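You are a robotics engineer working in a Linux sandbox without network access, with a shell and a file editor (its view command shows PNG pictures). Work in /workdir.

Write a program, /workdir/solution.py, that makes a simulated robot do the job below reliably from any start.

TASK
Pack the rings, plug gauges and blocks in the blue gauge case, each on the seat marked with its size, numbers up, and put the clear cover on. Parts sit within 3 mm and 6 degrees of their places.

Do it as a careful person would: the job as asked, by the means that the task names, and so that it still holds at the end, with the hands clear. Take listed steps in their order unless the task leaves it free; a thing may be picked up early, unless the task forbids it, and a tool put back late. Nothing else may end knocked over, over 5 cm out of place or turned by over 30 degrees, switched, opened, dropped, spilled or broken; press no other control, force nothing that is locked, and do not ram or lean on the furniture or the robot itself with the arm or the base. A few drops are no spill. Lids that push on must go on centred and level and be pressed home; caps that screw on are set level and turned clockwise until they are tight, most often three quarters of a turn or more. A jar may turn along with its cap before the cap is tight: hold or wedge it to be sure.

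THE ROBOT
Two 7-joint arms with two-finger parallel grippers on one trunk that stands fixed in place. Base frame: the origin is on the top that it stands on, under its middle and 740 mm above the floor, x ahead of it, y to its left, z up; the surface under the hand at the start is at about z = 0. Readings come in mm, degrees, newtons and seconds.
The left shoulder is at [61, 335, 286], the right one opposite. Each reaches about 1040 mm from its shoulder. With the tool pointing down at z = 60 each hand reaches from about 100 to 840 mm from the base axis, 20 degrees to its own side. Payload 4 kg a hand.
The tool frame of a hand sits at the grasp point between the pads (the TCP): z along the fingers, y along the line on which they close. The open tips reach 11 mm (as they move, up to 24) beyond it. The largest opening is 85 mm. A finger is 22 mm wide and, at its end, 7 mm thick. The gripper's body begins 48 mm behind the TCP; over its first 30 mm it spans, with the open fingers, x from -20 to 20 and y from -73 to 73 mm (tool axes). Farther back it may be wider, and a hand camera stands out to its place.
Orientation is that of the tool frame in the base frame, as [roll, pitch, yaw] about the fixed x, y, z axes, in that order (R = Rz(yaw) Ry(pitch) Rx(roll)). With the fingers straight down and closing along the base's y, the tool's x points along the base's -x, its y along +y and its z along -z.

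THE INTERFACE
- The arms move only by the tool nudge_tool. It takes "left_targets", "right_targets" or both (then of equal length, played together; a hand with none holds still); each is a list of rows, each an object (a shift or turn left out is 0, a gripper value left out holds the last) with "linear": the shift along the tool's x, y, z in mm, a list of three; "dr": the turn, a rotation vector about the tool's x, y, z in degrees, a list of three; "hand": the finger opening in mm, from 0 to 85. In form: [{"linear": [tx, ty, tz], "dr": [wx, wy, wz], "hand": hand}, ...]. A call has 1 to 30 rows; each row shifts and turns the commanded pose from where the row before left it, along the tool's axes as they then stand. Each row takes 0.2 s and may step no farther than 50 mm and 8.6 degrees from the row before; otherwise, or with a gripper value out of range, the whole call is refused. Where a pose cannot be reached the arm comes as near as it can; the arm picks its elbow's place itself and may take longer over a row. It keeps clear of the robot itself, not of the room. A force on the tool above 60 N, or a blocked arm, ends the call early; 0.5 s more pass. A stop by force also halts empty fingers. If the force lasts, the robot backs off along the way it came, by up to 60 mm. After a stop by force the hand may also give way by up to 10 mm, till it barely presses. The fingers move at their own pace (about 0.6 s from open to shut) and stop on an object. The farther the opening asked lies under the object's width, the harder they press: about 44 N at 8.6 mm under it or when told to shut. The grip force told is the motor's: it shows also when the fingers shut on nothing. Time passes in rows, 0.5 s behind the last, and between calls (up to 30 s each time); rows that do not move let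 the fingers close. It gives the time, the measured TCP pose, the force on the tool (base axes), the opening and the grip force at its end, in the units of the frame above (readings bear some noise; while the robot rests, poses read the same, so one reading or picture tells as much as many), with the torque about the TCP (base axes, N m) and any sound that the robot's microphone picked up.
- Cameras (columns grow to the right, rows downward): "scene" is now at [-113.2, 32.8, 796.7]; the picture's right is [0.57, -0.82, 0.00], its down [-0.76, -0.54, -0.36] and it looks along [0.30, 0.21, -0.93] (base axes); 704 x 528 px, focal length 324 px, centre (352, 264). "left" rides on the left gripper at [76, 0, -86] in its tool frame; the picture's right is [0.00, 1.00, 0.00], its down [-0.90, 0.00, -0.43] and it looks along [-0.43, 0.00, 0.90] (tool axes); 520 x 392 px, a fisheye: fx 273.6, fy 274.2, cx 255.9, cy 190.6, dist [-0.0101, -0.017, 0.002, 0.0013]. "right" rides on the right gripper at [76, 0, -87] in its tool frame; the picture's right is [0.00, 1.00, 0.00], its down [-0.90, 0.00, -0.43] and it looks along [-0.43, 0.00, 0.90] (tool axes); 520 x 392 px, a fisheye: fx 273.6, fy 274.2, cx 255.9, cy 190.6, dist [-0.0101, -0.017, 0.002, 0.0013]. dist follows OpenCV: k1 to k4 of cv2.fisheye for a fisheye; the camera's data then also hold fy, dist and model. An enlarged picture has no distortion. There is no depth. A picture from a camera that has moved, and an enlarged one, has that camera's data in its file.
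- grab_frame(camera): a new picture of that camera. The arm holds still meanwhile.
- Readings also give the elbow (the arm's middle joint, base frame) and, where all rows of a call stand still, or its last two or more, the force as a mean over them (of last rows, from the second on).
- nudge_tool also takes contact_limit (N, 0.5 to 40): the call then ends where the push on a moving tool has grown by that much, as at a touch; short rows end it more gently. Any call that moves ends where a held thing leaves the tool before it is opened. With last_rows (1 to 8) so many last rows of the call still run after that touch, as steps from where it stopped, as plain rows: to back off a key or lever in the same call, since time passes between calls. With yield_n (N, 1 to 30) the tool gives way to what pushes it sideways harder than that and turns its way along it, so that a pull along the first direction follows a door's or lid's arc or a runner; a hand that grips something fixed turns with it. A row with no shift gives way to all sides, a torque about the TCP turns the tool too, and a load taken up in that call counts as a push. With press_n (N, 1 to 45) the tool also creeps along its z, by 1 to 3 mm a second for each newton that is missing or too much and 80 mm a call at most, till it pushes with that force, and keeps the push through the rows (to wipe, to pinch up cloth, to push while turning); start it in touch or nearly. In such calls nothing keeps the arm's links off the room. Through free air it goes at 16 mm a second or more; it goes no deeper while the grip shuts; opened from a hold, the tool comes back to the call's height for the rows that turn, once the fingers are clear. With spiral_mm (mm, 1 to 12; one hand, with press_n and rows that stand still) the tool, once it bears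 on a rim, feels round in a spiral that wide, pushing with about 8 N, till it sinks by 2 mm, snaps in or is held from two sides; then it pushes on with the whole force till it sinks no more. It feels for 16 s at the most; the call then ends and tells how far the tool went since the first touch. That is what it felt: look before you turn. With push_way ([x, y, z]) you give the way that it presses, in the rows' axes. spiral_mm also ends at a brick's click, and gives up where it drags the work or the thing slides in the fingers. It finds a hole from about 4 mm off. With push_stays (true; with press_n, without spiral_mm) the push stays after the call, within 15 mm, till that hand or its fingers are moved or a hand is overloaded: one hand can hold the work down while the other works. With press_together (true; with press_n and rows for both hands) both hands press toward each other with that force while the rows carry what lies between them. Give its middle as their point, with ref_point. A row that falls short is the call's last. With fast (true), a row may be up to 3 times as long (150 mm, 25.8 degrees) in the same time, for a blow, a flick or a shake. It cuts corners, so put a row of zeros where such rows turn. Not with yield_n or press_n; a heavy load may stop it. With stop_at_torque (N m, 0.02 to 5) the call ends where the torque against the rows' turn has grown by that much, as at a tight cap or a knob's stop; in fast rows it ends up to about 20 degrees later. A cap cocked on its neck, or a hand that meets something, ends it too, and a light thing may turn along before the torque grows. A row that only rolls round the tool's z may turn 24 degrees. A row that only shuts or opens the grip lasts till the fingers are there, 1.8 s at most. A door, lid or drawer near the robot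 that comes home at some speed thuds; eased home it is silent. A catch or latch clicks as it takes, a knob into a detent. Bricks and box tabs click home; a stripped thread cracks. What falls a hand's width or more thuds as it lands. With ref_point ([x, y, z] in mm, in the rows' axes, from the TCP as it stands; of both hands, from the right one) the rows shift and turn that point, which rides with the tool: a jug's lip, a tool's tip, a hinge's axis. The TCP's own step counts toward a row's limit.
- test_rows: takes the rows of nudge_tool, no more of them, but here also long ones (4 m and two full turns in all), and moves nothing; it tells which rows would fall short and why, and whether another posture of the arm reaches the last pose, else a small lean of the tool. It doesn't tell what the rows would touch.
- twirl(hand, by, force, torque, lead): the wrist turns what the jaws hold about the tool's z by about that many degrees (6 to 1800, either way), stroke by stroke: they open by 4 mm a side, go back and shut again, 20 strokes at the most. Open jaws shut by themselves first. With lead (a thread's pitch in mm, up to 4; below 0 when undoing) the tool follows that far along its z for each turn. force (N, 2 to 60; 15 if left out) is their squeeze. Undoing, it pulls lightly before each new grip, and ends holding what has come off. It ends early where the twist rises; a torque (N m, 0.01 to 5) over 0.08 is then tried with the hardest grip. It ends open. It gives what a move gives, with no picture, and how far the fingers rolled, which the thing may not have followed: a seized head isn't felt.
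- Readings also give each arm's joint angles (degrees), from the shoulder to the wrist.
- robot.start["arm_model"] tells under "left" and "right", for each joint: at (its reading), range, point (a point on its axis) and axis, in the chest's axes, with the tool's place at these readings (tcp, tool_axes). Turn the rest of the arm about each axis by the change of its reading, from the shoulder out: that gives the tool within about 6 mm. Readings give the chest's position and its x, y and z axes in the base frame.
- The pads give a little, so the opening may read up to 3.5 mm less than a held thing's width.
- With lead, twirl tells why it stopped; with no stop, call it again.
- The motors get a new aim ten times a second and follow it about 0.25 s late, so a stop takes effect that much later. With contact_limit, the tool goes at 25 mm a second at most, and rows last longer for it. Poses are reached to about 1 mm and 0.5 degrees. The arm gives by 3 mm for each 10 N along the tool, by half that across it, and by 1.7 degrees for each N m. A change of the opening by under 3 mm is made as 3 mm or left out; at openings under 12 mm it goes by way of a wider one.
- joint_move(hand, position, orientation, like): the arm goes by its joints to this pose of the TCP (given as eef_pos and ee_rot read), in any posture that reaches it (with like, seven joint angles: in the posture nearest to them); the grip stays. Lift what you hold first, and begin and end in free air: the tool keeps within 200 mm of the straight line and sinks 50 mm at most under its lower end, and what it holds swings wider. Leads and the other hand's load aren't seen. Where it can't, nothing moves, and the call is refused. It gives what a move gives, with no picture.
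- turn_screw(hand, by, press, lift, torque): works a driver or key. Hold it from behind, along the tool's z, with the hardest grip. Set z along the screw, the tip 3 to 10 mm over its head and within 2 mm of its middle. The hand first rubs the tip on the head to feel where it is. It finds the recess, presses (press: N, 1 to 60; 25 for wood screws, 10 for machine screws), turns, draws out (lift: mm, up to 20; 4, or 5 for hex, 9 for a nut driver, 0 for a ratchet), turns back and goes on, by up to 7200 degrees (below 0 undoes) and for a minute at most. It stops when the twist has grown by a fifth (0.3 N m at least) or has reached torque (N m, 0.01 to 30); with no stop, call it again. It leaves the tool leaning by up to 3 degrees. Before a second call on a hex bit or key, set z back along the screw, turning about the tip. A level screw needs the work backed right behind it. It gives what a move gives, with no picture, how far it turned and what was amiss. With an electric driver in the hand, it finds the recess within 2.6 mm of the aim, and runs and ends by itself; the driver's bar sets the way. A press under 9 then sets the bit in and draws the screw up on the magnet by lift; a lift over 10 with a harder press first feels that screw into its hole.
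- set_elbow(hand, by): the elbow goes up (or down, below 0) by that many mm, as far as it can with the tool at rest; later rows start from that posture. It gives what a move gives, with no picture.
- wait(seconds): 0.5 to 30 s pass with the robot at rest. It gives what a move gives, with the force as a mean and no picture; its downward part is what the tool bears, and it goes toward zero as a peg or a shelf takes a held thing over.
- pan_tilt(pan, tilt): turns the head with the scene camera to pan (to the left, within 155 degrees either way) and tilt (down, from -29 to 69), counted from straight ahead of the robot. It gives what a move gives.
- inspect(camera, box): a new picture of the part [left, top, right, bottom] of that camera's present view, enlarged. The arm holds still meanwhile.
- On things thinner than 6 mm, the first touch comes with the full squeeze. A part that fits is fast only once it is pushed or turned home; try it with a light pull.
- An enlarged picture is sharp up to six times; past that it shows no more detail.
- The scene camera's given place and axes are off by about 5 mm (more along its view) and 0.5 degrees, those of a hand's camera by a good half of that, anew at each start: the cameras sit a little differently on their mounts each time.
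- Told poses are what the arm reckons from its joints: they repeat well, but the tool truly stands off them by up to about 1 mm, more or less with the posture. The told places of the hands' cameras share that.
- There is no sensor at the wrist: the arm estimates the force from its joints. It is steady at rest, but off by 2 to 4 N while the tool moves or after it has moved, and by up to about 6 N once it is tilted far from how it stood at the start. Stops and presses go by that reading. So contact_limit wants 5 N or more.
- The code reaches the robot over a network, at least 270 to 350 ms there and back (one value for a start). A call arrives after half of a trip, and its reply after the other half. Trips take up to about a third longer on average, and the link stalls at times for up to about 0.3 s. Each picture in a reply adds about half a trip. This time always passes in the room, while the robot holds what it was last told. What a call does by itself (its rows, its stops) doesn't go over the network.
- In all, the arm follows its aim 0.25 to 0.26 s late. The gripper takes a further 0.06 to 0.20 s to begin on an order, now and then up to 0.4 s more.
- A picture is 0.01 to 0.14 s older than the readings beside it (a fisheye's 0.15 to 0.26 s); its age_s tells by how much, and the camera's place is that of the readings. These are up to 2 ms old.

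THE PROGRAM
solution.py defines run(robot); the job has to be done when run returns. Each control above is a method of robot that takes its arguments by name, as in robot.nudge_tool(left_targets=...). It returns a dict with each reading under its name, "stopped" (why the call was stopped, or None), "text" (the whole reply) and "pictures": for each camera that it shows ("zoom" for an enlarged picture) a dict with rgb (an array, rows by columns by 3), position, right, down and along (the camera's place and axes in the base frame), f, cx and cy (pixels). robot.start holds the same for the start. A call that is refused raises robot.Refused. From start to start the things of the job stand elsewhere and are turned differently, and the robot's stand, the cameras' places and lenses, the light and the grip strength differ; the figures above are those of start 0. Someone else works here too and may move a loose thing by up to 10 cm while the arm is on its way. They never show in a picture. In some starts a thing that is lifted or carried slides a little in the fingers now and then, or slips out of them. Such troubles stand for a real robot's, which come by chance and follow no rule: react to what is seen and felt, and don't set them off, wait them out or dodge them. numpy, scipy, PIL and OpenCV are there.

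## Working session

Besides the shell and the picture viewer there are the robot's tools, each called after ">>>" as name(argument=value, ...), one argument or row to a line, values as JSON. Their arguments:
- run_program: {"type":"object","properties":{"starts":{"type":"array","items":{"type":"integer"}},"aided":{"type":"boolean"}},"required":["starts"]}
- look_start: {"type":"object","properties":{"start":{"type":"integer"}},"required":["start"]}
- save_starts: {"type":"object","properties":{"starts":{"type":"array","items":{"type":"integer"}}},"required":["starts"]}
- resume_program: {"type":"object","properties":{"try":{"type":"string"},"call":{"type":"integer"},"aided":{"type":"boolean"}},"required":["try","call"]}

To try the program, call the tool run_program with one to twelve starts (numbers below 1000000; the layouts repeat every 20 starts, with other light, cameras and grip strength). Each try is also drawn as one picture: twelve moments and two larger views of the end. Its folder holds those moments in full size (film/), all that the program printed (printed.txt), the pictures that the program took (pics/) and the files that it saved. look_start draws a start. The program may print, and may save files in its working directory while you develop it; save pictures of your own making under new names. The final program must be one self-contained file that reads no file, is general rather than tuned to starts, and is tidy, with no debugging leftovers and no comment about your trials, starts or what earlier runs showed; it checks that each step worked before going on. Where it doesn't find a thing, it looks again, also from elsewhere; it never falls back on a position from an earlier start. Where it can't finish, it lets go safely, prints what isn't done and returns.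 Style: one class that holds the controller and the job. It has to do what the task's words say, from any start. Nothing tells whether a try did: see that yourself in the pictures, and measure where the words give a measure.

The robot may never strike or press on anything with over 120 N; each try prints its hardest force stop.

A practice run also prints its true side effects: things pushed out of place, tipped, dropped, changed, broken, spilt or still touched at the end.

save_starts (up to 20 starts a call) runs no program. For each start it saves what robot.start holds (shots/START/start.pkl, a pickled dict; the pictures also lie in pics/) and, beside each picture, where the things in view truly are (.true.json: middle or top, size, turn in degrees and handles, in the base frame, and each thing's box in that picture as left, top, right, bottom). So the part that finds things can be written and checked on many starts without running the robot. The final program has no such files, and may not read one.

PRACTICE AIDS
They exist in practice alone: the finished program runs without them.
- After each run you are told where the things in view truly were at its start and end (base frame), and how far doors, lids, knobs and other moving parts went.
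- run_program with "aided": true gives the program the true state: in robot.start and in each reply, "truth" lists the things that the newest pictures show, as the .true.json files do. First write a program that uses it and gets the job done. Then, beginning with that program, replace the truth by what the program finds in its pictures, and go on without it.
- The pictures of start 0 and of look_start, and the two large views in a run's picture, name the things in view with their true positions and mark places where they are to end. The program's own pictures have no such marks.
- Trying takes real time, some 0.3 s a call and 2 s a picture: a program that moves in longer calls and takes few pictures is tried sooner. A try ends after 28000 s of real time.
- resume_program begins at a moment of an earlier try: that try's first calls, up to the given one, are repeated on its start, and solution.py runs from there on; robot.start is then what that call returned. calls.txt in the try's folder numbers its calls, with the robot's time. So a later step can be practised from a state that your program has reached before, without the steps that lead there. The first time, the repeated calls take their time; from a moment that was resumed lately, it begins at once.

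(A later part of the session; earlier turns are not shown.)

View /tmp/m.png

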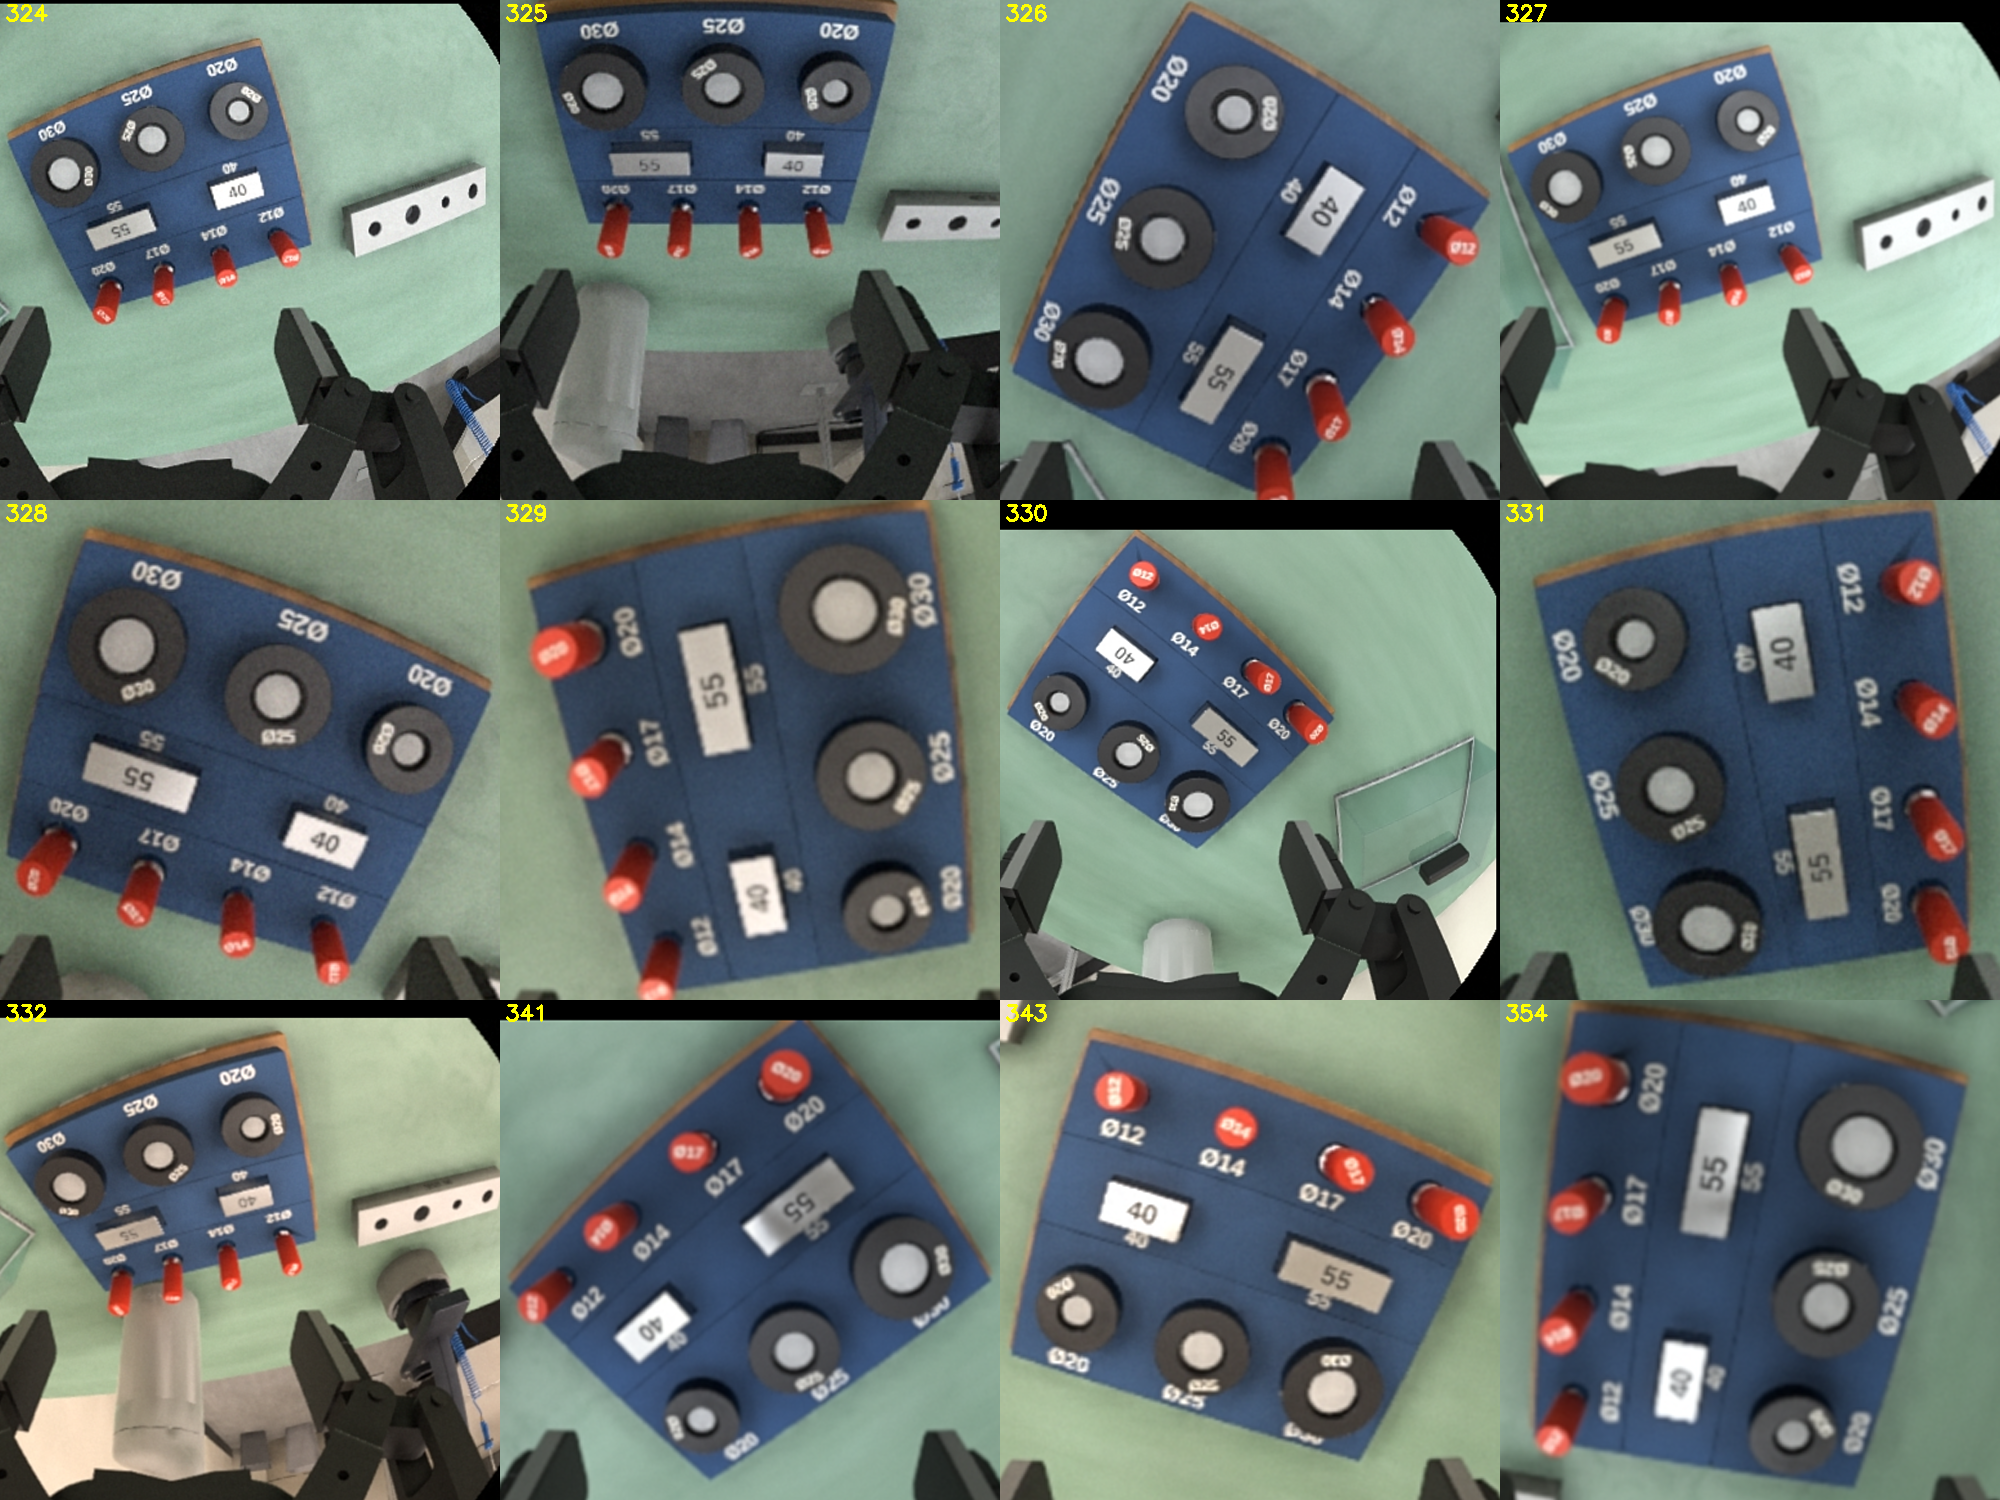

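View /workdir/runs/027_start327/film.png

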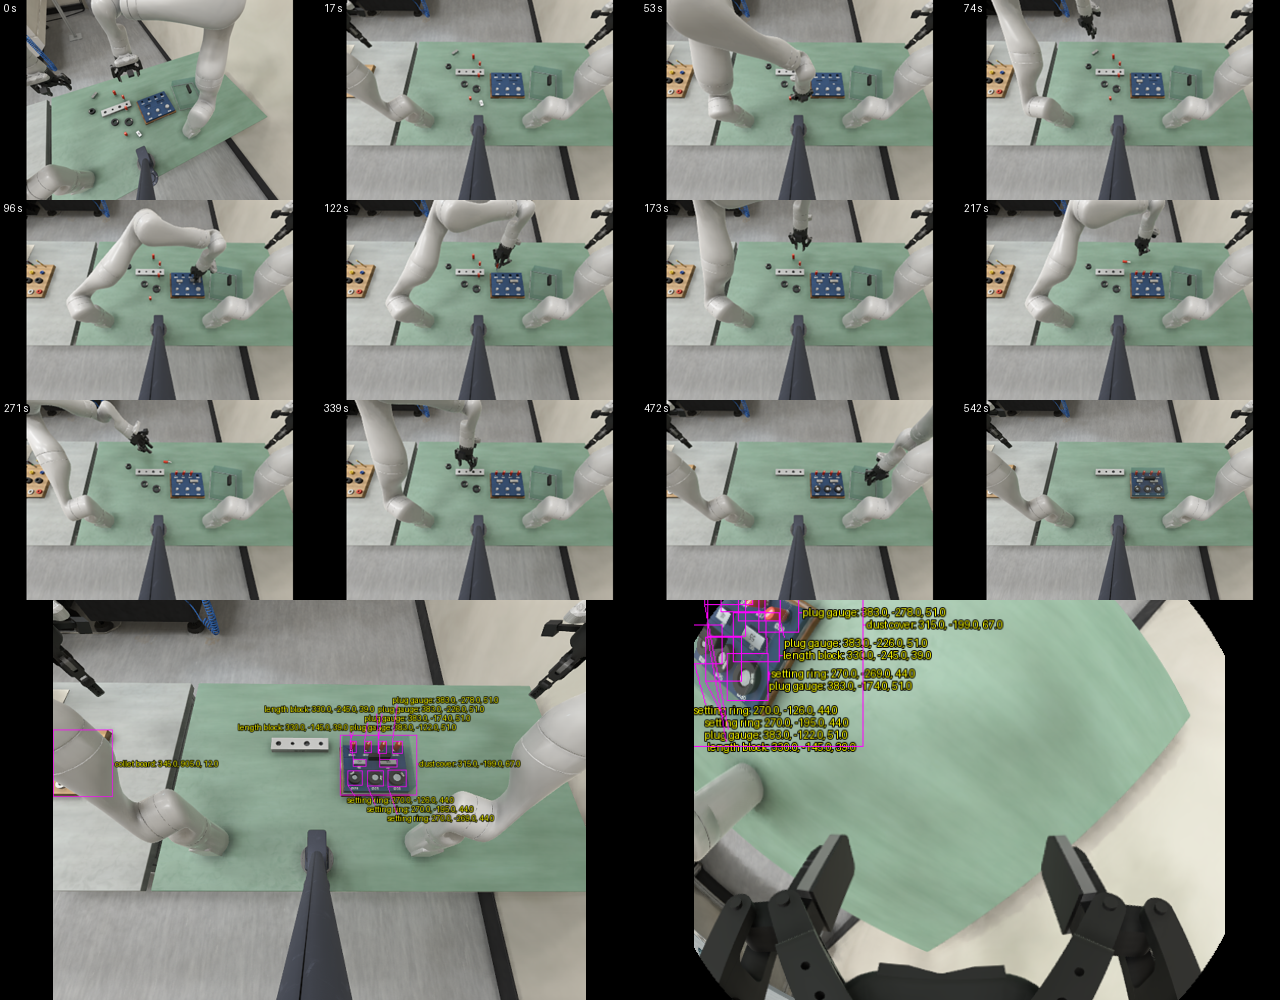

